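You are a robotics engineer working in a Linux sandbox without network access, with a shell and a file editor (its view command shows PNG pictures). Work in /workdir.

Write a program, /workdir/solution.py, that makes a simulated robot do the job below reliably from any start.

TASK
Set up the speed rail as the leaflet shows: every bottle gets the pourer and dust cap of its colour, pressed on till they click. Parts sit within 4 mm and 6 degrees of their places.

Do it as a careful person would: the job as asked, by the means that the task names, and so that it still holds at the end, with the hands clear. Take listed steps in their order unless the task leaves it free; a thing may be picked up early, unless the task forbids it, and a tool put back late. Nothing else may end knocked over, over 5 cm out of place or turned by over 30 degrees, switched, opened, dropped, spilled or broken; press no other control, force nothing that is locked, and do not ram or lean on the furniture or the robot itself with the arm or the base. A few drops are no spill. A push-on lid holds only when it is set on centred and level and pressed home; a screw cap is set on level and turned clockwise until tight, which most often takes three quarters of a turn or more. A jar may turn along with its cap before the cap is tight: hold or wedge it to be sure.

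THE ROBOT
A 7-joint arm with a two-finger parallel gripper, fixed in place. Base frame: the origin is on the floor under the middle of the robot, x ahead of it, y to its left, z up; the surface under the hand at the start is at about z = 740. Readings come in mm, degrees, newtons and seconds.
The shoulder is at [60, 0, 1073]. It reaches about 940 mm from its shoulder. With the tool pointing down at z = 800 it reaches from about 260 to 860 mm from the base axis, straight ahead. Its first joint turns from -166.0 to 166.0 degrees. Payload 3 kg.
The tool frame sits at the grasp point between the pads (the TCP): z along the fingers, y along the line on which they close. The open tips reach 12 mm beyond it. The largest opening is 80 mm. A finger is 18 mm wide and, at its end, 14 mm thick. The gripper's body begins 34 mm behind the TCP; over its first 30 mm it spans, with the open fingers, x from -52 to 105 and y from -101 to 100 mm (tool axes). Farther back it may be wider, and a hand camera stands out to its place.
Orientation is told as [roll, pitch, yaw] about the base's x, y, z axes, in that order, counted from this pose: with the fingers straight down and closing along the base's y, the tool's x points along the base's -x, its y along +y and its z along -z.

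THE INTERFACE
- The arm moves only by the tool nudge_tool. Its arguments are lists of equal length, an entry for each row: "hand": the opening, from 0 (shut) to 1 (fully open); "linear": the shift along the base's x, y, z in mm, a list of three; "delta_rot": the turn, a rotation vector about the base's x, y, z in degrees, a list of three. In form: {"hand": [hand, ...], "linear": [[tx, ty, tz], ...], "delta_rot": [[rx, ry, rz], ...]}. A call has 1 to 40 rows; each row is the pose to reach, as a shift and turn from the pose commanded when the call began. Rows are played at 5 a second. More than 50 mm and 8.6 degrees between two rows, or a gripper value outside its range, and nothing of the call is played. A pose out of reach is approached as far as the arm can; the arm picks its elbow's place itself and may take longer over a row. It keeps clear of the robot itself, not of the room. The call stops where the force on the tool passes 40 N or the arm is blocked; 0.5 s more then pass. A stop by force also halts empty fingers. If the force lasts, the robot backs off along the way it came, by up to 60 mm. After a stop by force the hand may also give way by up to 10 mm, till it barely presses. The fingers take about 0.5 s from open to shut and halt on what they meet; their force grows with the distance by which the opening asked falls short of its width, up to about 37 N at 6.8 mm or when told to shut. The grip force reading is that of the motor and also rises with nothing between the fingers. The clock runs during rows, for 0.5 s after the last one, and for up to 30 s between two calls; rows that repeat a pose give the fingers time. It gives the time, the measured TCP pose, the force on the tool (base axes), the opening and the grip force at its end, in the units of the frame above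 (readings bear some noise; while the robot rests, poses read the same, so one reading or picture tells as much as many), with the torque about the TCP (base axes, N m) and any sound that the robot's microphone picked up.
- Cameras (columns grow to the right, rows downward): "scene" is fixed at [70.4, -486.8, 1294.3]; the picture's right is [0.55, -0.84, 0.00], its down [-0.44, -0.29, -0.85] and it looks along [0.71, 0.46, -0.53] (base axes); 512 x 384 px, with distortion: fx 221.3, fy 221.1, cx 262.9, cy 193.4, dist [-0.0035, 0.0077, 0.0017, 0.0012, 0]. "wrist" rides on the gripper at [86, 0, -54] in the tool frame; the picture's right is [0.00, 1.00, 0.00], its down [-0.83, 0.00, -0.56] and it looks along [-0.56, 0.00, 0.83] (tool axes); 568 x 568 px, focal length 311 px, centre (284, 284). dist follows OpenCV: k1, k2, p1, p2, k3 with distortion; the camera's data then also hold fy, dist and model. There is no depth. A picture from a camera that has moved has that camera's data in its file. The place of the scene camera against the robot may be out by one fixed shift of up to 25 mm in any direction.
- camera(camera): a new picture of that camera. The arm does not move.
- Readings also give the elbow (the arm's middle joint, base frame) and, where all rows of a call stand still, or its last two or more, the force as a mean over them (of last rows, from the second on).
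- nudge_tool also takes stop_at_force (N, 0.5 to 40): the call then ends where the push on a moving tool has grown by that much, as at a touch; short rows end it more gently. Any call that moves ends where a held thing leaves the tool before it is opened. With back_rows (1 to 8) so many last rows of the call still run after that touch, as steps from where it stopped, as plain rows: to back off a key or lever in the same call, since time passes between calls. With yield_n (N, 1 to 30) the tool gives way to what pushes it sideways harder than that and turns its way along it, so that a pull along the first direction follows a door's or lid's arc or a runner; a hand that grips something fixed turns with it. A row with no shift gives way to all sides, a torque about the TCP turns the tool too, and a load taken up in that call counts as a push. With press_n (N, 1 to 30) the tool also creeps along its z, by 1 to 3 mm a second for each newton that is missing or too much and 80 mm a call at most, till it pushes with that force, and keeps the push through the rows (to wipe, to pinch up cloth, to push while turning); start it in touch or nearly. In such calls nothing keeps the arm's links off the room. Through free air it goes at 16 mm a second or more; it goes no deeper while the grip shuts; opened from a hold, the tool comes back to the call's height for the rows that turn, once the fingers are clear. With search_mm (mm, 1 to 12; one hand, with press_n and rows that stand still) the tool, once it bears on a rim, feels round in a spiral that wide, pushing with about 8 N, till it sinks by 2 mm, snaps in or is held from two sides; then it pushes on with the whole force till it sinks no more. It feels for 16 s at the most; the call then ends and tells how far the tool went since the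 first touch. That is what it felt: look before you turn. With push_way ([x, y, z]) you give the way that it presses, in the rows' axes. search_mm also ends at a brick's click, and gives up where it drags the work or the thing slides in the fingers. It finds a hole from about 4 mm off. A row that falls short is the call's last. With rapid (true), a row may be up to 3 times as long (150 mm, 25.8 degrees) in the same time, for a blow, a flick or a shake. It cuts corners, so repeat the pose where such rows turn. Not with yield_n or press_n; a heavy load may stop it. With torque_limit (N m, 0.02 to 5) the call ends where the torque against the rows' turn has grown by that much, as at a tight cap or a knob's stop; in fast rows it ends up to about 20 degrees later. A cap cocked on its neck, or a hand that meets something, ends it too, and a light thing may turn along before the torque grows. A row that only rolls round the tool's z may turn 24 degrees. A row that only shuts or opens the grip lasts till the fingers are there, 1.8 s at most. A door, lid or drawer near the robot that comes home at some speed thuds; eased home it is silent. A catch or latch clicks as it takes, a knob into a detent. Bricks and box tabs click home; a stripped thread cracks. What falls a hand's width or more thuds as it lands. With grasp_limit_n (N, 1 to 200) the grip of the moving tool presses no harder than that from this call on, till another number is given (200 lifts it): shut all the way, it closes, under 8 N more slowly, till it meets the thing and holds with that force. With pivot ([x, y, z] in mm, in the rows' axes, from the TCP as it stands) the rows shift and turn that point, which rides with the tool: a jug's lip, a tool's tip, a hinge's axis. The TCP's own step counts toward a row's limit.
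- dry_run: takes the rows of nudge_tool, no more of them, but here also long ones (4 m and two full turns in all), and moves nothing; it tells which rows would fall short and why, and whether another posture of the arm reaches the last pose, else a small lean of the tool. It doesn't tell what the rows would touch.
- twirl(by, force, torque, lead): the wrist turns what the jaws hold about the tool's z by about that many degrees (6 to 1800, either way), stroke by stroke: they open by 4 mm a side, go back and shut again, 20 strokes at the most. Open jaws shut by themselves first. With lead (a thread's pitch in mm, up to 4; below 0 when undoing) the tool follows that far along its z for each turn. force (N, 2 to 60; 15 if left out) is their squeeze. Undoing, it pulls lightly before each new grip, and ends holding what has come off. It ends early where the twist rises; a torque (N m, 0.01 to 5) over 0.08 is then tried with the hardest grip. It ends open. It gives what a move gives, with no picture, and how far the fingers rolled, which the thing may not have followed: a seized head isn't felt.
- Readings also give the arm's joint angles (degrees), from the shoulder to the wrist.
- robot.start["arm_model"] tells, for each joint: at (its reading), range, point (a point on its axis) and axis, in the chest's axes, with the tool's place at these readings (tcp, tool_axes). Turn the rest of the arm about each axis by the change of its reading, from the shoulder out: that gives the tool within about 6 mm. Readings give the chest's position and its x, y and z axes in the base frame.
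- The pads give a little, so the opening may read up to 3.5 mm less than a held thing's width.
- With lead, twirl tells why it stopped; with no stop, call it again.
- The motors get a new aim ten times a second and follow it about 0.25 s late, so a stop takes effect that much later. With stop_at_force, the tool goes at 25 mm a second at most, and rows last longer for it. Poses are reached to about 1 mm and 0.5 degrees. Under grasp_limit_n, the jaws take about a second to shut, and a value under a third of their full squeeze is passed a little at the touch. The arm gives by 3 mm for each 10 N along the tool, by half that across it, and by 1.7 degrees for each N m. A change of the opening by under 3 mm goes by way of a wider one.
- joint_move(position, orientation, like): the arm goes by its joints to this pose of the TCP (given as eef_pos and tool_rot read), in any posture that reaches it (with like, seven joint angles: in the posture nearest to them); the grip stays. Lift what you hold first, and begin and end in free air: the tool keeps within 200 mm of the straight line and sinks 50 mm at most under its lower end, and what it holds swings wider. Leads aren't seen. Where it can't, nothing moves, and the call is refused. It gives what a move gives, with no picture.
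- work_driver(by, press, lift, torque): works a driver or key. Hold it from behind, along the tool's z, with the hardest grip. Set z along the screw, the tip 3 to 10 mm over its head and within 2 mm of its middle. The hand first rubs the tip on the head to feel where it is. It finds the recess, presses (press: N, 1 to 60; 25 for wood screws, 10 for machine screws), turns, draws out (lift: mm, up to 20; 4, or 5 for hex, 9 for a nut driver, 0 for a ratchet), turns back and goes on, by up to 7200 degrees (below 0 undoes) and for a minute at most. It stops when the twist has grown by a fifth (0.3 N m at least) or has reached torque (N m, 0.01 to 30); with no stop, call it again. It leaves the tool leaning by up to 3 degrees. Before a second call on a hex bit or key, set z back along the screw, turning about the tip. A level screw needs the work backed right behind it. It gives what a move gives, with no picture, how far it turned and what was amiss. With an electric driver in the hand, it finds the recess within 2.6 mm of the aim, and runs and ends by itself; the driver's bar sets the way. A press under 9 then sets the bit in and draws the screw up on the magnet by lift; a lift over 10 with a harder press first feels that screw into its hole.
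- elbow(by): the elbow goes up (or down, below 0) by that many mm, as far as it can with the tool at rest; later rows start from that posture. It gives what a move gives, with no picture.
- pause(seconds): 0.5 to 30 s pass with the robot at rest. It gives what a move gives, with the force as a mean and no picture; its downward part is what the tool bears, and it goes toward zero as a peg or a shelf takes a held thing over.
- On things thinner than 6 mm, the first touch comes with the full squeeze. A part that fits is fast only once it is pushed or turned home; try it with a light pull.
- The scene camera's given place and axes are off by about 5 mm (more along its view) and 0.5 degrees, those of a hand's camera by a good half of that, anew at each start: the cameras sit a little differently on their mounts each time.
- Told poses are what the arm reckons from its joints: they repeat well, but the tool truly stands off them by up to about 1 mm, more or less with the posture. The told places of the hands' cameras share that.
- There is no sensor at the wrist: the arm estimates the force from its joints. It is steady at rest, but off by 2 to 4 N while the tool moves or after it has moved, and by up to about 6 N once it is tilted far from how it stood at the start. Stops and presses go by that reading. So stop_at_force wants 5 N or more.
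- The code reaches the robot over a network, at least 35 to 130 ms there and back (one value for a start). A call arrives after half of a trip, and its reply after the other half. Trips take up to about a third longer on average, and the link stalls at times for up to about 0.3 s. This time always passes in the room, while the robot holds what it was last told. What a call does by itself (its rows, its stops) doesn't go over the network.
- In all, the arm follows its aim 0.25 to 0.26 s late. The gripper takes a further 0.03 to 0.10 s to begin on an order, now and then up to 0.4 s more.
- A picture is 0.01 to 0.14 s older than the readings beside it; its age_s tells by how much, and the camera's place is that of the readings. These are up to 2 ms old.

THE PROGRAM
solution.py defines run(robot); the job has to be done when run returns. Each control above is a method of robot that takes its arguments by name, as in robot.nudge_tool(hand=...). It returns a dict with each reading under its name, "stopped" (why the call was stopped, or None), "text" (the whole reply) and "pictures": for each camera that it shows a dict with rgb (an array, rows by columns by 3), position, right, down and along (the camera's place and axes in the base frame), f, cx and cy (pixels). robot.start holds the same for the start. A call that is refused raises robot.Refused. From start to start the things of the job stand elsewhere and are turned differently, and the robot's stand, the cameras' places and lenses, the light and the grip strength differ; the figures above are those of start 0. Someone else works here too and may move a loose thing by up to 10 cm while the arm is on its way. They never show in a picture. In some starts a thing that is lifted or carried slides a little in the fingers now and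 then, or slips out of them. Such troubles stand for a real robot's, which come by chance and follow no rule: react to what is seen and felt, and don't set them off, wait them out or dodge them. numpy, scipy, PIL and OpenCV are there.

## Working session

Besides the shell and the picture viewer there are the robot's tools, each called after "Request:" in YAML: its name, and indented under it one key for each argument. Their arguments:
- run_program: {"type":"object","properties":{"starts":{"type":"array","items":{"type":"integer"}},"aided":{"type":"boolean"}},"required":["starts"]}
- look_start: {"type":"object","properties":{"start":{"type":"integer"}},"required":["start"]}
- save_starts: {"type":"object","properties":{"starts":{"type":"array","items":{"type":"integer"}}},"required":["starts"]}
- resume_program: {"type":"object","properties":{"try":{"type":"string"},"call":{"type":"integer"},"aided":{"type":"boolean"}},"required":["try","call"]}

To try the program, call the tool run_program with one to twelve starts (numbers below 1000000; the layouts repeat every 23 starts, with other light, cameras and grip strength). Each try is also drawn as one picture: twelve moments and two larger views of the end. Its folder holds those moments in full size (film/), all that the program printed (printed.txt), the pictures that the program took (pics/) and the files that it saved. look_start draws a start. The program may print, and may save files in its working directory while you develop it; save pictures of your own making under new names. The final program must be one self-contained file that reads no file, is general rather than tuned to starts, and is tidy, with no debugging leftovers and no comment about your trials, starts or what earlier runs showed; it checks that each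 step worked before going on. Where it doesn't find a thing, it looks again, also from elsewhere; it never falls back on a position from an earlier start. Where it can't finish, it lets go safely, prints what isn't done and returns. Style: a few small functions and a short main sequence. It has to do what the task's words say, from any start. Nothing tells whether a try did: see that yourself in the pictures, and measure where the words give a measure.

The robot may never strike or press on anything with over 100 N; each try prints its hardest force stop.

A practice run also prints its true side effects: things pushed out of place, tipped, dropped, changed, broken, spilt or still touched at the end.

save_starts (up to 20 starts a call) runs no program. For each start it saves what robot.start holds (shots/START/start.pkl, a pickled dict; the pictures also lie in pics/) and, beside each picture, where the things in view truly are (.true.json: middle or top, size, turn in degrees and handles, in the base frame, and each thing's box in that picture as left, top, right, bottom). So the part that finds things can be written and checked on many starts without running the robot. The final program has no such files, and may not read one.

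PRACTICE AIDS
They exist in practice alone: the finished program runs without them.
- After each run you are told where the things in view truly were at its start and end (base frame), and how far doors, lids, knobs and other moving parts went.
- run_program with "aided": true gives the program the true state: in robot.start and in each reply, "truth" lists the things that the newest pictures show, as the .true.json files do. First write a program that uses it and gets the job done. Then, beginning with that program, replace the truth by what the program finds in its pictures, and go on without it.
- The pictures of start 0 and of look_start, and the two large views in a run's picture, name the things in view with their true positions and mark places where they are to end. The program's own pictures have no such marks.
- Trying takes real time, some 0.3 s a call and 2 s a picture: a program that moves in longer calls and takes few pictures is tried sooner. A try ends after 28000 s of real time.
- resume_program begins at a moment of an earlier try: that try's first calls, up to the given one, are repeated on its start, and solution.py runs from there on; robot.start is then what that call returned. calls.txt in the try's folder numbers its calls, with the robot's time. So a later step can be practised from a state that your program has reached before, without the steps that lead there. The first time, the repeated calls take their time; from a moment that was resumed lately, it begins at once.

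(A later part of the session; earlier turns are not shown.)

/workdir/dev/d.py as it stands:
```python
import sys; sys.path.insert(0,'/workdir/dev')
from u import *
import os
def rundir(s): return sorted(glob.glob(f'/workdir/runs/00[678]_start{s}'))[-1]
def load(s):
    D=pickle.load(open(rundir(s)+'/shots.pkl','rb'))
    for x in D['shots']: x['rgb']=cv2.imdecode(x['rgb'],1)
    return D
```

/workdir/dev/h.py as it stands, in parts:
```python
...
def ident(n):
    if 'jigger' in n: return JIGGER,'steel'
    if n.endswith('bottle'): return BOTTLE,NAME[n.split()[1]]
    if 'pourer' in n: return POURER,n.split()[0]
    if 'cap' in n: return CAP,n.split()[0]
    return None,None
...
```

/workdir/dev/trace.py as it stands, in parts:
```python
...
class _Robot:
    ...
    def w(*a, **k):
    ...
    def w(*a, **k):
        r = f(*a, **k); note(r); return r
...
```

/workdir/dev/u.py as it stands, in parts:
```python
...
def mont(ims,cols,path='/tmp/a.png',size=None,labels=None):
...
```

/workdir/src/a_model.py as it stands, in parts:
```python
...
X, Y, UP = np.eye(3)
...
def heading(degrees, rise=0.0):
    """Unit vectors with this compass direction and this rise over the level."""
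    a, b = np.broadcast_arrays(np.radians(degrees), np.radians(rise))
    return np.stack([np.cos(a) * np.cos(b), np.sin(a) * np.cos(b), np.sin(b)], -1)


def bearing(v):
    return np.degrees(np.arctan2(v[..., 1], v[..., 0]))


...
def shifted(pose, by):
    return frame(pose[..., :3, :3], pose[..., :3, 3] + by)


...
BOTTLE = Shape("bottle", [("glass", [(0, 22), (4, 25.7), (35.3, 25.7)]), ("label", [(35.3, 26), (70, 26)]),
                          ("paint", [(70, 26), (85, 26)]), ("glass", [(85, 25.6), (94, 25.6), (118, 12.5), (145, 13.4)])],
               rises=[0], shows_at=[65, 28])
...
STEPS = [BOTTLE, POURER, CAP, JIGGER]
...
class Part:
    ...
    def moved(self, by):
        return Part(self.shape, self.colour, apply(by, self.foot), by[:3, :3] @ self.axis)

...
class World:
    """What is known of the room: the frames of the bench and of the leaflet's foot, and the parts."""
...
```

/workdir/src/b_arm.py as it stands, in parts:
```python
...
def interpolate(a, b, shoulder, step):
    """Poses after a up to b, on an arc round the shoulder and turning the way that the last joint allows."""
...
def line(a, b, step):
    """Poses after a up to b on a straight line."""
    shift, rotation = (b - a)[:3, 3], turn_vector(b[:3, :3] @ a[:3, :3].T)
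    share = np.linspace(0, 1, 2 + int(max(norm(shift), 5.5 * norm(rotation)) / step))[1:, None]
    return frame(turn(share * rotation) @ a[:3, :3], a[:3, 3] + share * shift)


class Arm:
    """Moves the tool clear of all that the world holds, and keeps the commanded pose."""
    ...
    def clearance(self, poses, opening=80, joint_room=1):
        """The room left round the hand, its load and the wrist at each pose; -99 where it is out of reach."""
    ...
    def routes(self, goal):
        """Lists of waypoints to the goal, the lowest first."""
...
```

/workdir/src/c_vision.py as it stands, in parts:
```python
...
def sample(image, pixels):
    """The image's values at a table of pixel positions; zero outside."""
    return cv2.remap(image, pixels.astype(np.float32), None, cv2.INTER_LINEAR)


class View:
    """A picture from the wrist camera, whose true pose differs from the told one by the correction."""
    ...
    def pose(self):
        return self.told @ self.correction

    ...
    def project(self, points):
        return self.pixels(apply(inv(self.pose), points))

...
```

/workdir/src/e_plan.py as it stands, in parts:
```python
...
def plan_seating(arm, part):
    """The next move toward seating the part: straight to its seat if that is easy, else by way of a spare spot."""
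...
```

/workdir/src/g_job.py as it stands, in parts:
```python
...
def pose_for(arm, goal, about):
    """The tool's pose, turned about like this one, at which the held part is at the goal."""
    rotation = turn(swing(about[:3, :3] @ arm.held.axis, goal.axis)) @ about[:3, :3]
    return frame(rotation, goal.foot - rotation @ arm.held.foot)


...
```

```bash
cd /workdir && cut -c1-250 runs/009_start0/log.txt; cat dev/h.py dev/u.py
```

```text
   0     0    0  __init__ = None
   0     0    0  __init__ = None
   2     3    0   > joint_move {}   None F [-1.1, 2.5, 0.8] w 79.9 at [475.6, 111.0, 1130.2] 
  69    79    4  find_bench = 23 [659.  -18.9   0. ] [ 0.9  3.7 -6.6] leaflet [147.5 -62.3 740. ]
  69    79   25  find_parts = []
  78   110   26  measure = steel jigger True 0.53 [-185.2 -320.5  757.6] tilt 87.6 ERR [-1.2 -0.1 -0.6] truetilt 88 yaw -94.0
  87   116   26  measure = white dust cap True 0.86 [-126.  -349.9  750. ] tilt 0.0 ERR [-0.6  1.  -0.5] truetilt 0 yaw 23.0
  96   134   27  measure = black bottle True 0.74 [ 114.7 -376.6  750. ] tilt 0.0 ERR [-0.8  0.6  0.5] truetilt 0 yaw 46.0
 105   143   28  measure = green dust cap True 0.87 [  13.3 -257.3  750. ] tilt 0.0 ERR [-0.4  0.8 -0.5] truetilt 0 yaw 26.0
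 114   151   29  measure = yellow dust cap True 0.87 [-206.7 -162.2  740. ] tilt 0.5 ERR [-0.6  0.8 -0.5] truetilt 0 yaw 101.0
 123   164   29  measure = red dust cap True 0.88 [  92.4 -213.6  749.2] tilt 0.7 ERR [-0.5  0.6 -1.3] truetilt 0 yaw -75.0
 132   174   30  measure = black pourer True 0.69 [-179.9  -46.2  740. ] tilt 0.0 ERR [-0.8  0.7  0. ] truetilt 0 yaw 171.0
 141   181   31  measure = white bottle True 0.57 [ 92.6 -81.6 750. ] tilt 0.0 ERR [-1.3  0.6  0.5] truetilt 0 yaw -154.0
 150   192   32  measure = yellow bottle True 0.63 [-207.8   32.5  740. ] tilt 0.0 ERR [-0.8  0.3  0.5] truetilt 0 yaw -6.0
 159   200   32  measure = yellow pourer True 0.74 [-211.8  129.8  739.2] tilt 0.9 ERR [-0.4  0.8 -0.8] truetilt 0 yaw 102.0
 168   207   33  measure = black dust cap True 0.83 [-71.6 166.2 749. ] tilt 0.5 ERR [-0.8  1.3 -1.5] truetilt 0 yaw 148.0
 177   225   34  measure = green bottle True 0.62 [164.3 297.2 740. ] tilt 0.0 ERR [-1.   0.5  0.5] truetilt 0 yaw -7.0
 186   239   35  measure = green pourer True 0.80 [ 54.3 266.6 750. ] tilt 0.0 ERR [-1.   0.8  0. ] truetilt 0 yaw 115.0
 195   254   35  measure = red bottle True 0.67 [ 80.3 409.3 740. ] tilt 0.0 ERR [-1.1  0.5  0.5] truetilt 0 yaw 64.0
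 204   262   36  measure = red pourer True 0.71 [-33.9 365.9 750. ] tilt 0.0 ERR [-0.3  1.   0. ] truetilt 0 yaw -81.0
 213   269   37  measure = white pourer True 0.67 [-205.4  305.8  740. ] tilt 0.0 ERR [-0.7  0.6  0. ] truetilt 0 yaw 166.0
 213   269   39  carry_out black bottle -> SEAT h131 sl-10 off0.0 cost 4+4+2 lean 10 op 43
 217   281   39   confirm = True 0.72 [-0.2  0.3  0. ]
 219   285   39   take = w 25.6 of 26.5 F 36.5 q [-11.  63. -32.  57.  33.  58. -11.] ik [-29.  58.  -0.  58.  -0.  54.   1.]
 224   296   39    fit_in_hand = 0.68 shift [-1.6  0.7 -0.6] swing -0.1 | prior  0.0 ERR [-1.4  0.1 -0.5] truetilt 0 yaw 90.0 | fit  0.1 ERR [-0.3  1.1  0.4] truetilt 0 yaw 90.0
 225   300   39    > nudge_tool {'stop_at_force': 7} STOP stopped in row 15: the force on the tool changed by as much as was asked; the commanded pose now lies on the r None F [-0.3, 1.6, -3.0] w 25.6 at [662.3, 155.9, 891.8] 
 225   300   39   lower = 1.8 F [-0.3, 1.6, -3.0]
 234   309   39   check_seat = black bottle True 0.70 [  4.4 175.5 758.3] tilt 0.3 ERR [-1.1  0.7  0.8] truetilt 0 yaw 90.0
 234   309   39   label_bearing = 9
 239   318   40   take = w 25.6 of 26.5 F 37.0 q [ 50.  32. -39. 110.  27.  47.  50.] ik [ 15.  26.   0. 111.   0.  43.  67.]
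 242   325   40   lower = -1.0 F [-3.0, 0.0, 3.1]
 251   338   40   check_seat = black bottle True 0.66 [  3.6 174.8 757.9] tilt 0.3 ERR [-1.2  0.7  0.4] truetilt 0 yaw -98.0
 251   338   40   label_bearing = 174
 256   347   40   take = w 26.6 of 26.5 F 37.1 q [ 36.  28. -22. 111.  15.  44. -25.] ik [ 15.  26.  -0. 111.  -0.  43. -16.]
 259   350   40   lower = -1.0 F [-1.8, 2.3, 3.4]
 268   359   40   check_seat = black bottle True 0.67 [  3.4 175.3 758. ] tilt 0.1 ERR [-1.6  0.3  0.5] truetilt 0 yaw -92.0
 268   359   40   label_bearing = 175
 273   369   40   take = w 26.3 of 26.5 F 36.7 q [ 40.  29. -27. 111.  18.  45. -28.] ik [ 15.  26.  -0. 111.  -0.  43. -16.]
 276   372   40    > nudge_tool {'stop_at_force': 7} STOP stopped in row 3: the force on the tool changed by as much as was asked; the commanded pose now lies on the ro None F [-2.9, 2.6, 1.1] w 26.3 at [663.0, 156.0, 891.4] 
 276   372   40   lower = 1.4 F [-2.9, 2.6, 1.1]
 285   381   41   check_seat = black bottle True 0.65 [  3.6 175.2 758.3] tilt 0.1 ERR [-0.5  0.3  0.8] truetilt 0 yaw -87.0
 285   381   41   label_bearing = 181
 285   381   41  carry_out yellow bottle -> SEAT h131 sl-0 off0.0 cost 0+5+2 lean 0 op 43
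 289   385   41   confirm = True 0.56 [-0.3 -0.1  0. ]
 291   390   41   take = w 25.9 of 26.5 F 37.2 q [ 70.  -9. -72. 157. -20.  27.  16.] ik [  2.  -3.   0. 158.  -0.  25.   2.]
 295   396   41    fit_in_hand = 0.58 shift [-0.8  0.2  0.3] swing 0.1 | prior  0.0 ERR [-0.3 -0.9  0.5] truetilt 0 yaw 47.0 | fit  0.1 ERR [ 0.1 -0.1  0.2] truetilt 0 yaw 47.0
 296   400   41    > nudge_tool {'stop_at_force': 7} STOP stopped in row 15: the force on the tool changed by as much as was asked; the commanded pose now lies on the r None F [-2.4, 1.1, -1.2] w 25.9 at [662.8, 83.6, 892.5] 
 296   400   41   lower = 2.5 F [-2.4, 1.1, -1.2]
 305   410   41   check_seat = yellow bottle True 0.69 [  2.9 103.3 758.6] tilt 0.2 ERR [-1.1  0.6  1.1] truetilt 0 yaw 47.0
 305   410   41   label_bearing = 318
 310   422   41   take = w 26.3 of 26.5 F 37.0 q [ 131.  -46. -116.  111.  -51.   57.  -57.] ik [  8.  23.  -0. 115.  -0.  42. -88.]
 313   428   41    > nudge_tool {'stop_at_force': 7} STOP stopped in row 3: the force on the tool changed by as much as was asked; the commanded pose now lies on the ro None F [-2.0, 0.9, 0.0] w 26.3 at [663.3, 83.5, 892.5] 
 313   428   41   lower = 2.5 F [-2.0, 0.9, 0.0]
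 322   439   42   check_seat = yellow bottle True 0.68 [  1.5 102.3 758.8] tilt 0.5 ERR [-2.   0.4  1.3] truetilt 0 yaw -91.0
 322   439   42   label_bearing = 176
 327   448   42   take = w 26.3 of 26.5 F 37.0 q [ 137.  -39. -124.  112.  -42.   52.    9.] ik [  8.  23.  -0. 115.  -0.  42. -17.]
 330   451   42    > nudge_tool {'stop_at_force': 7} STOP stopped in row 3: the force on the tool changed by as much as was asked; the commanded pose now lies on the ro None F [-2.4, 1.4, 1.9] w 26.3 at [663.1, 84.0, 892.5] 
 330   451   42   lower = 2.5 F [-2.4, 1.4, 1.9]
 339   461   42   check_seat = yellow bottle True 0.70 [  4.2 103.1 758.7] tilt 0.3 ERR [-1.7  0.1  1.2] truetilt 0 yaw -87.0
 339   461   42   label_bearing = 183
 339   461   42  carry_out white bottle -> SEAT h131 sl-0 off0.0 cost 0+0+2 lean 0 op 43
 343   466   42   confirm = True 0.52 [0.1 0.2 0. ]
 345   470   42   take = w 25.6 of 26.5 F 37.0 q [ 136.  -50. -134.   89.  -40.   59.   21.] ik [-8. 38. -0. 91. -0. 51. -1.]
 349   480   43    fit_in_hand = 0.52 shift [ 0.2 -0.  -1.2] swing 0.6 | prior  0.0 ERR [-1.2  0.1  0.5] truetilt 0 yaw -94.0 | fit  0.6 ERR [-0.8  0.6  1.7] truetilt 0 yaw -94.0
 350   483   43    > nudge_tool {'stop_at_force': 7} STOP stopped in row 15: the force on the tool changed by as much as was asked; the commanded pose now lies on the r None F [-1.0, 2.4, -1.6] w 25.6 at [663.2, 11.6, 891.8] 
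 350   483   43   lower = 1.8 F [-1.0, 2.4, -1.6]
 359   494   43   check_seat = white bottle True 0.63 [  3.   31.5 758.4] tilt 0.9 ERR [-0.9  0.5  0.9] truetilt 0 yaw -94.0
 359   494   43   label_bearing = 168
 364   502   43   take = w 25.2 of 26.5 F 37.9 q [ 138.  -32. -134.  114.  -32.   47.    7.] ik [  1.  23.  -0. 116.  -0.  41. -14.]
 367   505   43    > nudge_tool {'stop_at_force': 7} STOP stopped in row 3: the force on the tool changed by as much as was asked; the commanded pose now lies on the ro None F [-2.9, 3.4, 0.3] w 25.2 at [663.2, 11.9, 892.3] 
 367   505   43   lower = 2.3 F [-2.9, 3.4, 0.3]
 376   514   44   check_seat = white bottle True 0.63 [  3.1  31.3 758.5] tilt 0.9 ERR [-0.7  0.2  0.9] truetilt 0 yaw -82.0
 376   514   44   label_bearing = 169
 381   522   44   take = w 26.3 of 26.5 F 37.7 q [ 137.  -33. -133.  114.  -32.   47.    6.] ik [  1.  23.  -0. 116.  -0.  41. -14.]
 384   525   44    > nudge_tool {'stop_at_force': 7} STOP stopped in row 3: the force on the tool changed by as much as was asked; the commanded pose now lies on the ro None F [-1.2, 2.2, -0.4] w 26.3 at [663.3, 11.8, 892.7] 
 384   525   44   lower = 2.7 F [-1.2, 2.2, -0.4]
 393   535   44   check_seat = white bottle True 0.63 [  3.3  31.8 758.2] tilt 1.2 ERR [-1.3  0.6  0.6] truetilt 0 yaw -71.0
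 393   535   44   label_bearing = 202
 398   544   44   take = w 25.9 of 26.5 F 37.2 q [ 135.  -34. -131.  114.  -35.   48.   -8.] ik [  1.  23.  -0. 116.  -0.  41. -31.]
 401   547   44    > nudge_tool {'stop_at_force': 7} STOP stopped in row 3: the force on the tool changed by as much as was asked; the commanded pose now lies on the ro None F [-4.4, 3.4, 1.5] w 25.9 at [663.3, 11.7, 891.7] 
 401   547   44   lower = 1.7 F [-4.4, 3.4, 1.5]
 410   556   44   check_seat = white bottle True 0.65 [  3.2  30.4 758.4] tilt 0.9 ERR [-1.6  0.4  0.9] truetilt 0 yaw -93.0
 410   556   44   label_bearing = 168
 415   564   44   take = w 25.2 of 26.5 F 35.9 q [ 136.  -33. -132.  114.  -33.   47.    8.] ik [  1.  23.  -0. 116.  -0.  41. -14.]
 418   567   44    > nudge_tool {'stop_at_force': 7} STOP stopped in row 3: the force on the tool changed by as much as was asked; the commanded pose now lies on the ro None F [-2.2, 2.9, 1.5] w 25.2 at [663.4, 11.4, 892.3] 
 418   567   44   lower = 2.3 F [-2.2, 2.9, 1.5]
 427   576   45   check_seat = white bottle True 0.63 [  3.7  30.7 758. ] tilt 1.3 ERR [-0.8 -0.1  0.5] truetilt 0 yaw -81.0
 427   576   45   label_bearing = 169
 432   584   45   take = w 26.3 of 26.5 F 37.6 q [ 136.  -33. -132.  114.  -33.   47.    7.] ik [  1.  23.  -0. 116.  -0.  41. -14.]
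 435   588   45    > nudge_tool {'stop_at_force': 7} STOP stopped in row 3: the force on the tool changed by as much as was asked; the commanded pose now lies on the ro None F [-2.9, 2.3, -0.7] w 26.3 at [662.9, 12.0, 891.8] 
 435   588   45   lower = 1.8 F [-2.9, 2.3, -0.7]
 437   591   45  carry_out white bottle -> SEAT h131 sl-0 off0.0 cost 0+3+2 lean 1 op 43
 441   594   45   confirm = True 0.53 [-0.3  0.4  0. ]
 443   598   45   take = w 25.6 of 26.5 F 37.2 q [ 137.  -34. -133.  112.  -33.   50.   22.] ik [  1.  24.  -0. 114.  -1.  44.   2.]
 447   604   45    fit_in_hand = 0.51 shift [-1.4  0.2 -0.1] swing -0.8 | prior  0.0 ERR [-0.2  0.1 -0.5] truetilt 1 yaw -18.0 | fit  0.8 ERR [-0.1  0.6 -0.4] truetilt 1 yaw -18.0
 448   607   45    > nudge_tool {'stop_at_force': 7} STOP stopped in row 15: the force on the tool changed by as much as was asked; the commanded pose now lies on the r None F [-0.7, 1.6, -3.0] w 25.6 at [663.3, 11.8, 892.2] 
 448   607   45   lower = 2.2 F [-0.7, 1.6, -3.0]
 457   618   46   check_seat = white bottle True 0.61 [  2.9  31.8 758.1] tilt 1.0 ERR [-0.8  0.8  0.6] truetilt 0 yaw -18.0
 457   618   46   label_bearing = 125
 462   626   46   take = w 26.3 of 26.5 F 36.6 q [ 136.  -33. -132.  114.  -34.   48.   30.] ik [  1.  23.  -0. 116.  -0.  41.   8.]
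 465   630   46    > nudge_tool {'stop_at_force': 7} STOP stopped in row 3: the force on the tool changed by as much as was asked; the commanded pose now lies on the ro None F [-1.2, 2.7, 1.9] w 26.3 at [662.4, 11.8, 892.0] 
 465   630   46   lower = 2.0 F [-1.2, 2.7, 1.9]
 474   640   46   check_seat = white bottle True 0.63 [  3.   31.8 758. ] tilt 1.1 ERR [-0.6  0.6  0.5] truetilt 0 yaw 37.0
 474   640   46   label_bearing = 125
 479   648   46   take = w 25.9 of 26.5 F 36.8 q [ 135.  -33. -131.  114.  -34.   48.   30.] ik [  1.  23.  -0. 116.  -0.  41.   8.]
 482   652   46    > nudge_tool {'stop_at_force': 7} STOP stopped in row 3: the force on the tool changed by as much as was asked; the commanded pose now lies on the ro None F [-2.7, 1.9, 2.1] w 25.9 at [662.8, 11.3, 892.5] 
 482   652   46   lower = 2.5 F [-2.7, 1.9, 2.1]
 491   662   46   check_seat = white bottle True 0.64 [  3.2  31.6 758.2] tilt 0.8 ERR [-0.8  0.6  0.7] truetilt 0 yaw 92.0
 491   662   46   label_bearing = 125
 496   670   46   take = w 26.3 of 26.5 F 36.8 q [ 135.  -34. -131.  114.  -34.   48.   30.] ik [  1.  23.  -0. 116.  -0.  41.   8.]
 499   674   46    > nudge_tool {'stop_at_force': 7} STOP stopped in row 3: the force on the tool changed by as much as was asked; the commanded pose now lies on the ro None F [-1.4, 1.7, 0.2] w 26.3 at [663.3, 11.8, 892.1] 
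 499   674   46   lower = 2.1 F [-1.4, 1.7, 0.2]
 508   684   47   check_seat = white bottle True 0.62 [  2.8  31.7 758.3] tilt 1.1 ERR [-0.8  0.8  0.8] truetilt 0 yaw 147.0
 508   684   47   label_bearing = 125
 513   692   47   take = w 26.3 of 26.5 F 37.2 q [ 135.  -34. -131.  114.  -35.   48.   30.] ik [  1.  23.  -0. 116.  -0.  41.   8.]
 516   696   47    > nudge_tool {'stop_at_force': 7} STOP stopped in row 3: the force on the tool changed by as much as was asked; the commanded pose now lies on the ro None F [-2.8, 2.4, -0.7] w 26.3 at [662.8, 11.2, 892.2] 
 516   696   47   lower = 2.2 F [-2.8, 2.4, -0.7]
 525   706   47   check_seat = white bottle True 0.63 [  2.6  31.8 758.1] tilt 1.1 ERR [-1.   0.8  0.5] truetilt 0 yaw -158.0
 525   706   47   label_bearing = 125
 530   714   47   take = w 25.9 of 26.5 F 37.3 q [ 134.  -34. -130.  114.  -35.   48.   30.] ik [  1.  23.  -0. 116.  -0.  41.   8.]
 533   718   47    > nudge_tool {'stop_at_force': 7} STOP stopped in row 3: the force on the tool changed by as much as was asked; the commanded pose now lies on the ro None F [-1.6, 3.1, 1.8] w 25.9 at [663.0, 11.4, 891.7] 
 533   718   47   lower = 1.7 F [-1.6, 3.1, 1.8]
 535   721   47  carry_out white bottle -> SEAT h131 sl-0 off0.0 cost 0+2+2 lean 1 op 43
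 539   724   47   confirm = True 0.49 [ 0.1 -0.1 -0. ]
 541   728   47   take = w 26.3 of 26.5 F 37.4 q [ 129.  -41. -122.  112.  -44.   54.  -23.] ik [  1.  23.  -0. 114.  -1.  43. -50.]
 545   731   47    fit_in_hand = 0.53 shift [-1.4 -0.3 -0.6] swing -0.7 | prior  0.0 ERR [-0.2  0.1 -0.5] truetilt 1 yaw -103.0 | fit  0.7 ERR [0.3 0.2 0.1] truetilt 1 yaw -103.0
 546   735   47    > nudge_tool {'stop_at_force': 7} STOP stopped in row 15: the force on the tool changed by as much as was asked; the commanded pose now lies on the r None F [-2.0, 2.2, -1.5] w 26.3 at [662.8, 12.3, 891.8] 
 546   735   47   lower = 1.8 F [-2.0, 2.2, -1.5]
 555   745   48   check_seat = white bottle True 0.63 [  3.6  31.8 758.1] tilt 0.9 ERR [-1.3  1.1  0.6] truetilt 0 yaw -103.0
 555   745   48   label_bearing = 167
 560   753   48   take = w 26.3 of 26.5 F 37.0 q [ 132.  -36. -127.  114.  -38.   49.   11.] ik [  1.  23.  -0. 116.  -0.  41. -13.]
 563   756   48    > nudge_tool {'stop_at_force': 7} STOP stopped in row 3: the force on the tool changed by as much as was asked; the commanded pose now lies on the ro None F [-2.9, 3.1, 0.4] w 26.3 at [663.4, 11.6, 891.8] 
 563   756   48   lower = 1.8 F [-2.9, 3.1, 0.4]
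 572   766   48   check_seat = white bottle True 0.62 [  3.7  30.9 758.4] tilt 1.0 ERR [-1.1  0.1  0.9] truetilt 0 yaw -90.0
 572   766   48   label_bearing = 168
 577   774   48   take = w 25.6 of 26.5 F 36.4 q [ 133.  -36. -128.  114.  -37.   49.   10.] ik [  1.  23.  -0. 116.  -0.  42. -14.]
 580   777   48    > nudge_tool {'stop_at_force': 7} STOP stopped in row 3: the force on the tool changed by as much as was asked; the commanded pose now lies on the ro None F [-2.3, 1.6, 1.5] w 25.6 at [663.5, 11.6, 891.9] 
 580   777   48   lower = 1.9 F [-2.3, 1.6, 1.5]
 589   786   49   check_seat = white bottle True 0.63 [  3.9  30.6 758.3] tilt 0.9 ERR [-1.1  0.1  0.8] truetilt 0 yaw -78.0
 589   786   49   label_bearing = 170
 594   794   49   take = w 26.6 of 26.5 F 37.0 q [ 133.  -36. -128.  113.  -37.   50.    9.] ik [  1.  23.  -0. 116.  -0.  42. -15.]
 597   797   49    > nudge_tool {'stop_at_force': 7} STOP stopped in row 3: the force on the tool changed by as much as was asked; the commanded pose now lies on the ro None F [-2.5, 2.8, 0.6] w 26.6 at [663.1, 11.3, 892.3] 
 597   797   49   lower = 2.3 F [-2.5, 2.8, 0.6]
 606   807   49   check_seat = white bottle True 0.63 [  2.9  31.2 758.3] tilt 1.1 ERR [-1.6  0.2  0.8] truetilt 0 yaw -68.0
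 606   807   49   label_bearing = 206
 611   815   49   take = w 25.9 of 26.5 F 37.0 q [ 132.  -36. -128.  114.  -37.   49.   -9.] ik [  1.  23.  -0. 116.  -0.  41. -33.]
 614   819   49    > nudge_tool {'stop_at_force': 7} STOP stopped in row 3: the force on the tool changed by as much as was asked; the commanded pose now lies on the ro None F [-1.4, 2.9, 2.0] w 25.9 at [663.0, 11.4, 892.7] 
 614   819   49   lower = 2.7 F [-1.4, 2.9, 2.0]
 623   828   49   check_seat = white bottle True 0.63 [  3.6  29.9 758.4] tilt 0.9 ERR [-1.4  0.4  0.9] truetilt 0 yaw -94.0
 623   828   49   label_bearing = 168
 628   836   50   take = w 25.2 of 26.5 F 37.1 q [ 135.  -34. -131.  114.  -34.   48.    8.] ik [  1.  23.  -0. 116.  -0.  42. -14.]
 631   838   50    > nudge_tool {'stop_at_force': 7} STOP stopped in row 3: the force on the tool changed by as much as was asked; the commanded pose now lies on the ro None F [-1.3, 2.9, 1.7] w 25.2 at [663.4, 11.8, 891.7] 
 631   838   50   lower = 1.7 F [-1.3, 2.9, 1.7]
 633   842   50  carry_out white bottle -> SEAT h131 sl-0 off0.0 cost 0+2+2 lean 1 op 43
 637   845   50   confirm = True 0.47 [-0.2 -0.1  0. ]
 639   849   50   take = w 26.3 of 26.5 F 37.0 q [ 132.  -38. -126.  112.  -40.   52.  -26.] ik [  1.  24.  -0. 114.  -1.  43. -51.]
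 643   852   50    fit_in_hand = 0.55 shift [-0.3 -0.4 -0.6] swing -0.4 | prior  0.0 ERR [-0.2  0.1  0.5] truetilt 1 yaw -82.0 | fit  0.4 ERR [-0.  -0.4  1.1] truetilt 1 yaw -82.0
 644   856   50   lower = -1.0 F [-1.9, 2.4, 2.7]
 653   867   50   check_seat = white bottle True 0.61 [  2.9  31.4 757.7] tilt 1.3 ERR [-0.4  0.5  0.2] truetilt 0 yaw -82.0
 653   867   50   label_bearing = 169
 658   875   50   take = w 26.3 of 26.5 F 37.3 q [ 135.  -34. -131.  114.  -35.   48.    8.] ik [  1.  23.  -0. 116.  -0.  41. -14.]
 661   878   50    > nudge_tool {'stop_at_force': 7} STOP stopped in row 3: the force on the tool changed by as much as was asked; the commanded pose now lies on the ro None F [-3.2, 1.2, -0.5] w 26.3 at [663.1, 11.9, 891.5] 
 661   878   50   lower = 1.5 F [-3.2, 1.2, -0.5]
 670   888   51   check_seat = white bottle True 0.64 [  3.6  31.3 758.6] tilt 0.8 ERR [-1.5  0.6  1.1] truetilt 0 yaw -71.0
 670   888   51   label_bearing = 202
 675   896   51   take = w 25.9 of 26.5 F 36.9 q [ 135.  -34. -130.  114.  -35.   49.   -8.] ik [  1.  23.  -0. 116.  -0.  42. -31.]
 678   899   51    > nudge_tool {'stop_at_force': 7} STOP stopped in row 3: the force on the tool changed by as much as was asked; the commanded pose now lies on the ro None F [-1.9, 0.6, 2.5] w 25.9 at [662.5, 11.2, 892.6] 
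 678   899   51   lower = 2.6 F [-1.9, 0.6, 2.5]
 687   909   51   check_seat = white bottle True 0.64 [  3.2  30.6 758.3] tilt 0.9 ERR [-0.7  0.6  0.8] truetilt 0 yaw -93.0
 687   909   51   label_bearing = 168
 692   917   51   take = w 25.2 of 26.5 F 37.5 q [ 136.  -33. -132.  114.  -33.   47.    8.] ik [  1.  23.  -0. 116.  -0.  41. -14.]
 695   919   51    > nudge_tool {'stop_at_force': 7} STOP stopped in row 3: the force on the tool changed by as much as was asked; the commanded pose now lies on the ro None F [-3.1, 3.4, -0.1] w 25.2 at [663.7, 11.8, 891.8] 
 695   919   51   lower = 1.8 F [-3.1, 3.4, -0.1]
 704   929   51   check_seat = white bottle True 0.64 [  4.1  31.1 758.2] tilt 0.8 ERR [-1.   0.3  0.7] truetilt 0 yaw -81.0
 704   929   51   label_bearing = 169
 709   937   52   take = w 26.3 of 26.5 F 36.8 q [ 136.  -33. -132.  114.  -32.   48.    6.] ik [  1.  23.  -0. 116.  -0.  42. -14.]
 712   940   52    > nudge_tool {'stop_at_force': 7} STOP stopped in row 3: the force on the tool changed by as much as was asked; the commanded pose now lies on the ro None F [-2.7, 1.8, 0.7] w 26.3 at [663.2, 11.8, 892.0] 
 712   940   52   lower = 2.0 F [-2.7, 1.8, 0.7]
 721   950   52   check_seat = white bottle True 0.63 [  4.   30.8 757.9] tilt 1.1 ERR [-0.6 -0.1  0.4] truetilt 0 yaw -70.0
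 721   950   52   label_bearing = 202
 726   958   52   take = w 25.9 of 26.5 F 36.8 q [ 135.  -34. -131.  114.  -34.   48.   -9.] ik [  1.  23.  -0. 116.  -0.  41. -31.]
 729   962   52   lower = -1.0 F [-2.9, 1.3, 3.7]
 731   965   52  carry_out red bottle -> SEAT h131 sl-0 off0.0 cost 0+2+2 lean 0 op 43
 732   965   52   DRY would fall short: row 12, 13, 14, 15 (row 12: joint 1 at its end (1 is at the shoulder); short by 18.0 mm and 1.0 degrees; another posture of the arm reaches the last pose) [ 135.4  -28.  -130.8  113.4  -27.2   51.1    8.8]
 733   965   52   DRY would fall short: row 13, 14, 15, 16, 17 (row 13: joint 1 at its end (1 is at the shoulder); short by 24.0 mm and 1.0 degrees; another posture of the arm reaches the last pose) [ 135.4  -28.  -130.8  113.4  -27.2   51.1    8.8]
 734   965   52   DRY would fall short: row 14, 15, 16, 17, 18, 19, 20 (row 14: joint 1 at its end (1 is at the shoulder); short by 34.0 mm and 2.0 degrees; another posture of the arm reaches the last pose) [ 135.4  -28.  -130.8  113.4  -27.2   51.1 
 735   965   52   DRY would fall short: row 14, 15 (row 14: joint 1 at its end (1 is at the shoulder); short by 31.0 mm and 0.0 degrees; another posture of the arm reaches the last pose) [ 135.4  -28.  -130.8  113.4  -27.2   51.1    8.8]
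 736   965   52   DRY would fall short: row 15, 16 (row 15: joint 1 at its end (1 is at the shoulder); short by 35.0 mm and 0.0 degrees; another posture of the arm reaches the last pose) [ 135.4  -28.  -130.8  113.4  -27.2   51.1    8.8]
 737   965   52   DRY would fall short: row 16, 17, 18 (row 16: joint 1 at its end (1 is at the shoulder); short by 18.0 mm and 0.0 degrees; another posture of the arm reaches the last pose) [ 135.4  -28.  -130.8  113.4  -27.2   51.1    8.8]
 738   965   52   DRY would fall short: row 17, 18, 19 (row 17: joint 1 at its end (1 is at the shoulder); short by 23.0 mm and 0.0 degrees; another posture of the arm reaches the last pose) [ 135.4  -28.  -130.8  113.4  -27.2   51.1    8.8]
 739   965   52   DRY would fall short: row 18, 19, 20, 21 (row 18: joint 1 at its end (1 is at the shoulder); short by 7.0 mm and 0.0 degrees; another posture of the arm reaches the last pose) [ 135.4  -28.  -130.8  113.4  -27.2   51.1    8.8]
 740   965   52   DRY would fall short: row 20, 21, 22, 23 (row 20: joint 1 at its end (1 is at the shoulder); short by 29.0 mm and 0.0 degrees; another posture of the arm reaches the last pose) [ 135.4  -28.  -130.8  113.4  -27.2   51.1    8.8]
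 741   965   52   DRY would fall short: row 18, 19 (row 18: joint 1 at its end (1 is at the shoulder); short by 26.0 mm and 0.0 degrees; another posture of the arm reaches the last pose) [ 135.4  -28.  -130.8  113.4  -27.2   51.1    8.8]
 742   965   52   DRY would fall short: row 18, 19 (row 18: joint 1 at its end (1 is at the shoulder); short by 27.0 mm and 0.0 degrees; another posture of the arm reaches the last pose) [ 135.4  -28.  -130.8  113.4  -27.2   51.1    8.8]
 746   972   52   confirm = True 0.67 [-0.2  0.4  0. ]
 748   976   52   take = w 25.6 of 26.5 F 37.0 q [ 51.  66. -42.  55.  40.  71. -14.] ik [30. 58. -0. 57. -0. 65. -0.]
 749   978   53    EXC carry Trouble('no free way for the arm')
 749   978   53  Traceback (most recent call last):
  File "solution.py", line 1321, in run
    try: _run(_Robot(robot))
         ~~~~^^^^^^^^^^^^^^^
  File "solution.py", line 1244, in run
    carry_out(arm, eyes, plan_seating(arm, part))
    ~~~~~~~~~^^^^^^^^^^^^^^^^^^^^^^^^^^^^^^^^^^^^
  File "solution.py", line 1282, in w
    try: r = f(*a, **k)
             ~^^^^^^^^^
  File "solution.py", line 1200, in carry_out
    pose = carry(arm, eyes, move)
  File "solution.py", line 1282, in w
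    try: r = f(*a, **k)
             ~^^^^^^^^^
  File "solution.py", line 1149, in carry
    arm.travel(shifted(pose_for(arm, move.goal, move.drop.pose), HOVER * UP))
    ~~~~~~~~~~^^^^^^^^^^^^^^^^^^^^^^^^^^^^^^^^^^^^^^^^^^^^^^^^^^^^^^^^^^^^^^^
  File "solution.py", line 439, in travel
    raise Trouble("no free way for the arm")
<run_path>.Trouble: no free way for the arm

 749   978   53  END ['white bottle', 'red bottle', 'green bottle', 'black pourer', 'yellow pourer', 'white pourer', 'red pourer', 'green pourer', 'black dust cap', 'yellow dust cap', 'white dust cap', 'red dust cap', 'green dust cap', 'steel jigger'
import sys; sys.path.insert(0,'/workdir/dev')
from d import *
import time
for f in sorted(glob.glob('/workdir/src/*.py')): exec(compile(open(f).read(),f,'exec'))
CAL=pickle.load(open('/workdir/dev/cal.pkl','rb'))
NAME=dict(rum='black',pineapple='yellow',syrup='white',bitter='red',lime='green')
def ident(n):
    if 'jigger' in n: return JIGGER,'steel'
    if n.endswith('bottle'): return BOTTLE,NAME[n.split()[1]]
    if 'pourer' in n: return POURER,n.split()[0]
    if 'cap' in n: return CAP,n.split()[0]
    return None,None
def draw(view,part,size=200,pad=1.5,mid=None,ax=None):
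    mid=part.middle if mid is None else mid;ax=part.axis if ax is None else ax
    sh=part.shape;eye=unit(view.pose[:3,3]-mid);ac=unit(np.cross(ax,eye))
    m=sketches(sh)[min(int((180-between(eye,ax))//4),44)].T@np.array([np.cross(ac,ax),ac,ax])+mid-sh.middle*ax
    uv=view.project(m);c=(uv.max(0)+uv.min(0))/2;r=max((uv.max(0)-uv.min(0)).max()/2*pad,10);k=size/2/r
    im=cv2.warpAffine(view.rgb,np.array([[k,0,size/2-k*c[0]],[0,k,size/2-k*c[1]]]),(size,size),flags=cv2.INTER_CUBIC)
    for p in uv[:EDGE_MARKS]: cv2.circle(im,tuple(np.round((p-c)*k+size/2).astype(int)),1,(0,255,255),-1)
    return im
import pickle,json,glob,numpy as np,cv2,sys
from PIL import Image
from scipy.spatial.transform import Rotation as Rot
np.set_printoptions(precision=2,suppress=True,linewidth=200)
def mont(ims,cols,path='/tmp/a.png',size=None,labels=None):
    ims=[np.ascontiguousarray(i) for i in ims]
    if size: ims=[cv2.resize(i,size,interpolation=cv2.INTER_AREA if size[0]<i.shape[1] else cv2.INTER_CUBIC) for i in ims]
    h=max(i.shape[0] for i in ims);w=max(i.shape[1] for i in ims);rows=-(-len(ims)//cols)
    o=np.zeros((rows*h,cols*w,3),np.uint8)
    for k,i in enumerate(ims):
        if i.ndim==2:i=np.dstack([i]*3)
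        i=np.clip(i,0,255).astype(np.uint8).copy()
        cv2.putText(i,str(labels[k] if labels else k),(3,14),0,.5,(255,0,255),1)
        o[k//cols*h:k//cols*h+i.shape[0],k%cols*w:k%cols*w+i.shape[1]]=i
    Image.fromarray(o).save(path)
```

```bash
cd /workdir && cat > dev/r.py <<'EOF'
# load a traced run: R=Run('009_start0'); R.view(k); R.world(k); R.arm(k)
from h import *
from u import mont
class FakeRobot:
    def __init__(s): s.start=pickle.load(open('/workdir/shots/0/start.pkl','rb'))
    def dry_run(s,**k): return dict(text='')
class Run:
    def __init__(s,name):
        s.d=pickle.load(open(glob.glob(f'/workdir/runs/{name}/shots.pkl')[0],'rb')); s.shots=s.d['shots']
    def at(s,n): return max(k for k,x in enumerate(s.shots) if x['n']<=n)
    def view(s,k):
        p=dict(s.shots[k]); p['rgb']=cv2.imdecode(p['rgb'],1); return View(p,s.d['C'],p['opening'])
    def world(s,k):
        ps=[]
        for n,f,a,d in s.shots[k]['parts']:
            c,nm=n.split(' ',1); ps.append(Part(next(x for x in STEPS if x.name==nm),c,f,a,d))
        return World(ps,s.d['bench'],s.d['leaflet'],0)
    def arm(s,k):
        a=Arm(FakeRobot(),s.world(k)); a.pose=s.shots[k]['pose']; return a
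def part_of(w,n): return next(p for p in w.parts if str(p)==n)
EOF
cat > /tmp/t.py <<'EOF'
import sys; sys.path.insert(0,'/workdir/dev')
from r import *
R=Run('009_start0');arm=R.arm(-1);w=arm.world;p=part_of(w,'red bottle')
m=plan_seating(arm,p)
arm.pose=m.pick.pose;arm.held=p.moved(inv(arm.pose));p.foot=None;arm.pose=shifted(arm.pose,45*UP)
goal=shifted(pose_for(arm,m.goal,m.drop.pose),45*UP)
ends=np.array([arm.pose,goal]);at=np.clip(arm.clearance(ends,26),-8,25)-2;print(ends[:,:3,3],at)
for route in arm.routes(goal):
    poses=np.vstack([interpolate(a,b,arm.chain.points[0],20) for a,b in zip([arm.pose]+route,route)])
    wanted=np.minimum((at+norm(poses[:,None,:3,3]-ends[:,:3,3],axis=2)/6).min(1),25);c=arm.clearance(poses,26);k=(c-wanted).argmin();print(route[0][2,3].round(),k,len(poses),poses[k,:3,3].round(),c[k].round(1),wanted[k].round(1))
EOF
python /tmp/t.py
```

```text
[[738.88 390.47 919.  ]
 [662.85 -59.93 935.  ]] [23. 17.]
935.0 21 26 [693.  -2. 933.] -19.5 25.0
949.0 23 29 [693.  -2. 949.] -19.5 25.0
989.0 25 33 [693.  -2. 989.] -12.1 25.0
1029.0 27 37 [ 693.   -2. 1029.] -4.5 25.0
1069.0 6 41 [ 739.  390. 1050.] -99.0 25.0
1109.0 6 45 [ 739.  390. 1052.] -99.0 25.0
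1149.0 6 49 [ 739.  390. 1053.] -99.0 25.0
949.0 17 29 [669. 131. 949.] -25.0 25.0
989.0 17 31 [669. 131. 989.] -18.1 25.0
1029.0 19 35 [ 669.  131. 1029.] -9.0 25.0
1069.0 35 38 [663. -60. 973.] 20.4 23.4
1109.0 38 41 [663. -60. 974.] 20.5 23.4
1149.0 42 45 [663. -60. 974.] 20.5 23.5
949.0 6 36 [625. 325. 934.] -3.5 25.0
989.0 5 37 [641. 334. 949.] 5.0 25.0
1029.0 4 39 [663. 347. 956.] 17.7 25.0
1069.0 38 41 [642. -58. 968.] 22.0 23.6
1109.0 41 44 [646. -58. 970.] 21.0 23.5
1149.0 44 47 [649. -59. 971.] 20.1 23.4
```

```bash
cd /workdir && grep -v "measure =\|> nudge" runs/009_start1/log.txt | cut -c1-170 | head -60
```

```text
   0     0    0  __init__ = None
   0     0    0  __init__ = None
   2     3    0   > joint_move {}   None F [1.0, -0.6, 2.4] w 80.0 at [475.7, 111.7, 1129.9] 
  69    88    4  find_bench = 23 [660.3 -21.1   0. ] [ 0.4 -1.4  7.2] leaflet [152.1   6.8 740. ]
  69    88   25  find_parts = []
 213   274   40  carry_out red pourer -> [-290.  320.  740.] tilt 0.0 h28 sl-0 off0.0 cost 0+2+2 lean 0 op 46
 217   283   40   confirm = True 0.72 [-0.1 -0.1  0. ]
 219   287   40   take = w 28.9 of 29.6 F 25.0 q [ 29.  50. -22.  92.  25.  43.  11.] ik [10. 47. -0. 93. -0. 40. 25.]
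 224   299   40    fit_in_hand = 0.71 shift [ 1.  -0.4 -0.5] swing 2.2 | prior  0.0 ERR [0.4 0.1 0. ] truetilt 0 yaw 77.0 | fit  2.2 ERR [ 0.8 -0.1  0.4] truetilt 0 yaw 7
 225   303   40   lower = -0.2 F [1.5, 1.9, 1.6]
 237   314   42  carry_out green pourer -> [-320. -380.  740.] tilt 0.0 h28 sl-0 off0.0 cost 0+5+1 lean 0 op 46
 241   324   42   confirm = True 0.72 [0.1 0.  0. ]
 243   328   42   take = w 28.9 of 29.6 F 24.8 q [  9.  51. -20.  89.  23.  44. -58.] ik [ -8.  49.   0.  90.   0.  42. -45.]
 247   339   42    fit_in_hand = 0.76 shift [ 1.5 -0.1 -1.3] swing 2.0 | prior  0.0 ERR [-0.9  0.1  0. ] truetilt 0 yaw -24.0 | fit  2.0 ERR [-1.3  0.4  1.3] truetilt 0 y
 248   343   42   lower = -0.0 F [1.9, 2.1, 0.9]
 260   354   44  carry_out white dust cap -> [-290. -100.  740.] tilt 0.0 h24 sl-0 off0.0 cost 0+2+10 lean 0 op 34
 264   362   44   confirm = True 0.69 [0.2 0.1 0. ]
 266   366   44   take = w 17.8 of 18.0 F 24.7 q [  6.  61. -29.  75.  32.  52. -14.] ik [-14.  56.  -0.  76.  -0.  48.   1.]
 270   374   44    fit_in_hand = 0.82 shift [ 1.8 -0.4 -1.5] swing 3.2 | prior  0.0 ERR [ 0.2 -0.9 -0.5] truetilt 0 yaw 66.0 | fit  3.2 ERR [-0.7 -0.9  0.9] truetilt 0 ya
 271   378   44   lower = -0.7 F [0.6, -0.1, 4.1]
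 283   391   52  carry_out black bottle -> [-364.4  402.7  766. ] tilt 90.0 h60 sl-90 off0.0 cost 11+5+1 lean 1 op 68
 287   406   52   confirm = True 0.57 [ 0.9 -0.4  0. ]
 289   410   52   take = w 51.1 of 52.0 F 24.7 q [-17.  76. -42.  54.  48.  64.  36.] ik [-39.  67.   0.  57.   1.  56.  51.]
 295   431   52    fit_in_hand = 0.60 shift [-4.7 -0.4  0. ] swing 0.2 | prior  90.0 ERR [2.5 0.1 0. ] truetilt 89 yaw 141.0 | fit  90.2 ERR [ 5.6  3.5 -0.3] truetilt 89 
 298   436   52   lower = -1.0 F [0.0, 0.0, -1.3]
 310   448   53  carry_out black bottle -> SEAT h131 sl-40 off0.0 cost 16+26+14 lean 51 op 43
 314   453   53   confirm = True 0.59 [ 0.  -0.3  0. ]
 316   458   53   take = w 26.3 of 26.7 F 24.8 q [ 64.  67. -15.  60.  15. 105.  -3.] ik [ 55.  66.   0.  61.   4. 104.   3.]
 321   472   53    fit_in_hand = 0.65 shift [-93.1  -0.5  34. ] swing -40.7 | prior  0.0 ERR [-35.9 -30.1 -15.5] truetilt 40 yaw 81.0 | fit  40.7 ERR [ 0.8 -2.5  0.7] tru
 324   479   53   lower = 3.0 F [-0.2, 0.1, 0.0]
 333   490   54   check_seat = black bottle True 0.65 [  4.  173.2 758.2] tilt 1.0 ERR [ 0.9 -1.7  0.7] truetilt 0 yaw 74.0
 333   490   54   label_bearing = 339
 338   502   54   take = w 25.6 of 26.5 F 24.6 q [  49.   32.  -38.  110.   26.   47. -115.] ik [ 14.  26.   0. 111.   0.  43. -98.]
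 341   509   54   lower = 2.3 F [0.3, 0.4, 0.6]
 350   521   54   check_seat = black bottle True 0.63 [  4.2 174.4 758.5] tilt 0.3 ERR [-0.1 -1.8  1. ] truetilt 0 yaw -85.0
 350   521   54   label_bearing = 184
 355   531   54   take = w 26.4 of 26.5 F 25.5 q [ 60.  38. -51. 109.  38.  51. -45.] ik [ 14.  26.   0. 111.   0.  43. -21.]
 358   534   54   lower = -1.0 F [-1.6, -0.2, 4.8]
 367   545   55   check_seat = black bottle True 0.63 [  5.  174.  758.4] tilt 0.6 ERR [ 0.9 -1.4  0.9] truetilt 0 yaw -89.0
 367   545   55   label_bearing = 176
 372   555   55   take = w 26.4 of 26.5 F 24.9 q [ 60.  39. -51. 108.  38.  52. -41.] ik [ 14.  26.   0. 111.   0.  43. -17.]
 375   558   55   lower = 2.4 F [0.4, 0.0, 0.5]
 384   568   55   check_seat = black bottle True 0.65 [  3.  175.6 758.4] tilt 0.2 ERR [ 0.4 -1.2  0.9] truetilt 0 yaw -85.0
 384   568   55   label_bearing = 183
 389   578   55   take = w 26.4 of 26.5 F 25.1 q [ 61.  38. -51. 109.  38.  51. -44.] ik [ 14.  26.   0. 111.   0.  43. -20.]
 392   582   55   lower = 1.8 F [-0.4, 0.7, 2.3]
 401   592   55   check_seat = black bottle True 0.64 [  3.8 174.9 758.5] tilt 0.6 ERR [-0.2 -1.4  1. ] truetilt 0 yaw -88.0
 401   592   55   label_bearing = 179
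 401   592   56  carry_out white bottle -> SEAT h74 sl70 off0.0 cost 13+12+39 lean 21 op 68
 405   600   56   confirm = True 0.53 [-0.5 -0.3  0. ]
 407   604   56   take = w 51.1 of 52.0 F 24.7 q [  14.   30.  -48.  147.  101.   36. -126.] ik [ -35.   21.    0.  146.   95.   16. -131.]
 412   621   57    fit_in_hand = 0.47 shift [-1.9 -0.6 -6.3] swing -2.5 | prior  0.0 ERR [ 0.1 -1.1  0.5] truetilt 1 yaw 106.0 | fit  2.5 ERR [-1.4 -4.2  0.8] truetilt 1 
 415   625   57   lower = 25.9 F [0.0, 3.1, -4.0]
 417   640   57   lower = 3.5 F [1.1, 4.3, -0.1]
 426   656   57   check_seat = white bottle True 0.55 [  3.   31.7 758.4] tilt 0.6 ERR [ 0.1 -2.1  0.9] truetilt 0 yaw 107.0
 426   656   57   label_bearing = 145
 431   664   57   take = w 25.7 of 26.5 F 24.6 q [ 11.  23. -10. 116.   6.  42.  -6.] ik [  1.  23.   0. 116.   0.  42.  -2.]
 434   668   57   lower = 2.2 F [0.3, 2.6, 1.2]
 443   679   58   check_seat = white bottle True 0.54 [  2.9  31.  758.5] tilt 0.9 ERR [ 0.3 -1.4  1. ] truetilt 0 yaw 142.0
 443   679   58   label_bearing = 148
```

```bash
cd /workdir && cat > /tmp/t.py <<'EOF'
import sys; sys.path.insert(0,'/workdir/dev')
from r import *
ims=[];lab=[]
for run,ns in (('009_start0',(285,339,376,410)),('009_start1',(401,))):
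    R=Run(run)
    for n in ns:
        for k in (R.at(n)-1,R.at(n)):
            v=R.view(k);w=R.world(R.at(n)+1);p=part_of(w,R.shots[k]['tag'].split(' ',1)[1].rsplit(' ',2)[0])
            c=v.project(p.foot+60*UP).astype(int);ims.append(cv2.getRectSubPix(v.rgb,(150,150),tuple(map(float,c))));lab.append(n)
mont(ims,4,size=(300,300),labels=lab)
EOF
python /tmp/t.py
```

```text
(no output)
```

View /tmp/a.png

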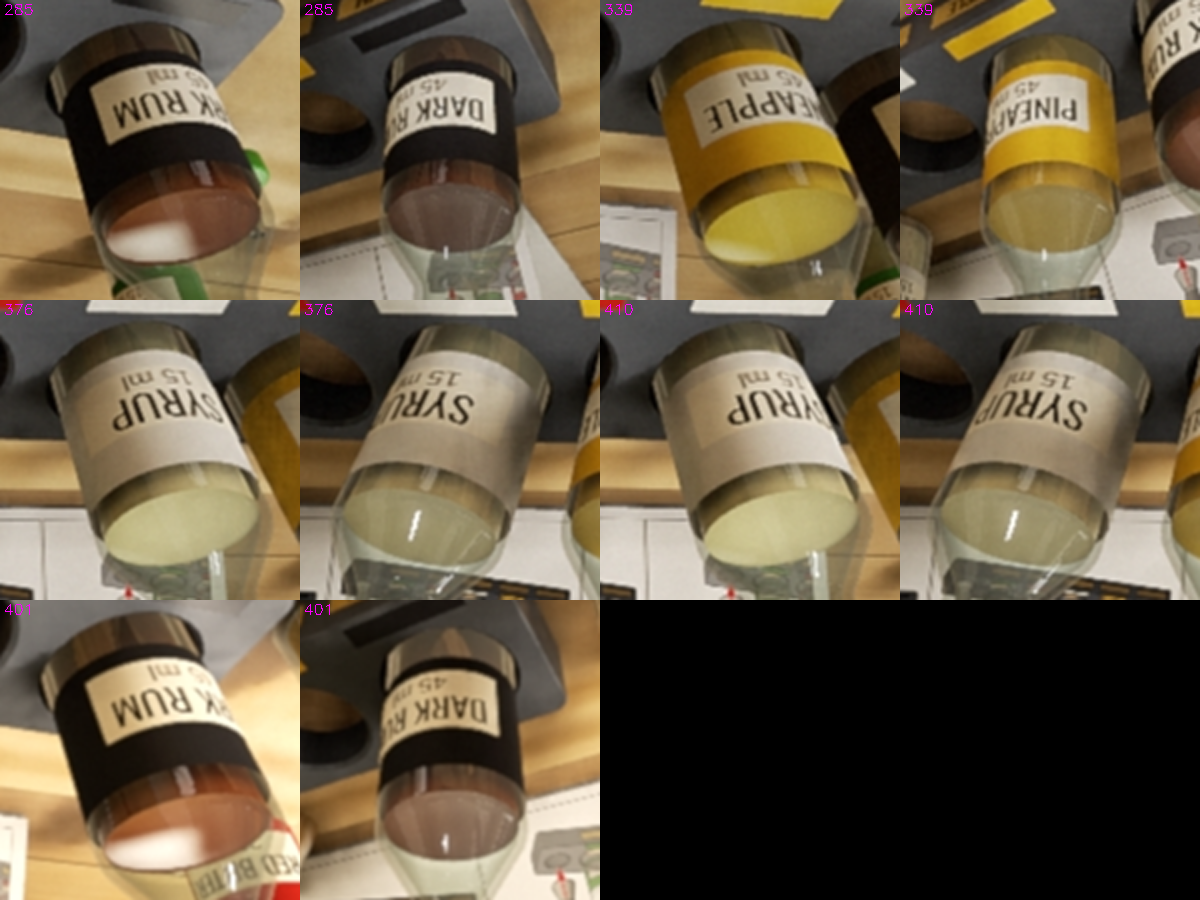

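```bash
cd /workdir && cat > dev/lab.py <<'EOF'
import sys; sys.path.insert(0,'/workdir/dev')
from r import *
def cases(runs):
    for run in runs:
        R=Run(run);k=0
        while k<len(R.shots)-2:
            t=R.shots[k]['tag']
            if t.startswith('check_seat') and 'bottle' in t and R.shots[k+1]['tag']==t:
                w=R.world(k+2);p=part_of(w,' '.join(t.split()[1:3]))
                tr=[x for x in R.shots[k+1]['truth'] or [] if ident(x['name'])==(BOTTLE,p.colour)]
                if tr and p.foot is not None: yield run,R.shots[k]['n'],[R.view(k),R.view(k+1)],p,(tr[0]['yaw']-90)%360
                k+=1
            k+=1
EOF
cat > /tmp/t.py <<'EOF'
import sys; sys.path.insert(0,'/workdir/dev')
from lab import *
ims=[];lab=[];seen={}
for run,n,vs,p,yaw in cases(['009_start0','009_start1']):
    key=(run,p.colour,round(yaw/60))
    if key in seen: continue
    seen[key]=1
    band=p.foot+26*heading(np.arange(-150,150)+180)+np.arange(80,36,-.5)[:,None,None]*UP
    for v in vs:
        im=sample(v.rgb,v.project(band));x=int(yaw-30);cv2.line(im,(x,0),(x,10),(0,255,255),1);x=int(bearing(v.pose[:3,3]-p.foot)%360-30);cv2.line(im,(x,78),(x,88),(255,0,0),2);ims.append(im);lab.append(n)
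mont(ims,4,labels=lab)
EOF
python /tmp/t.py
```

```text
(no output)
```

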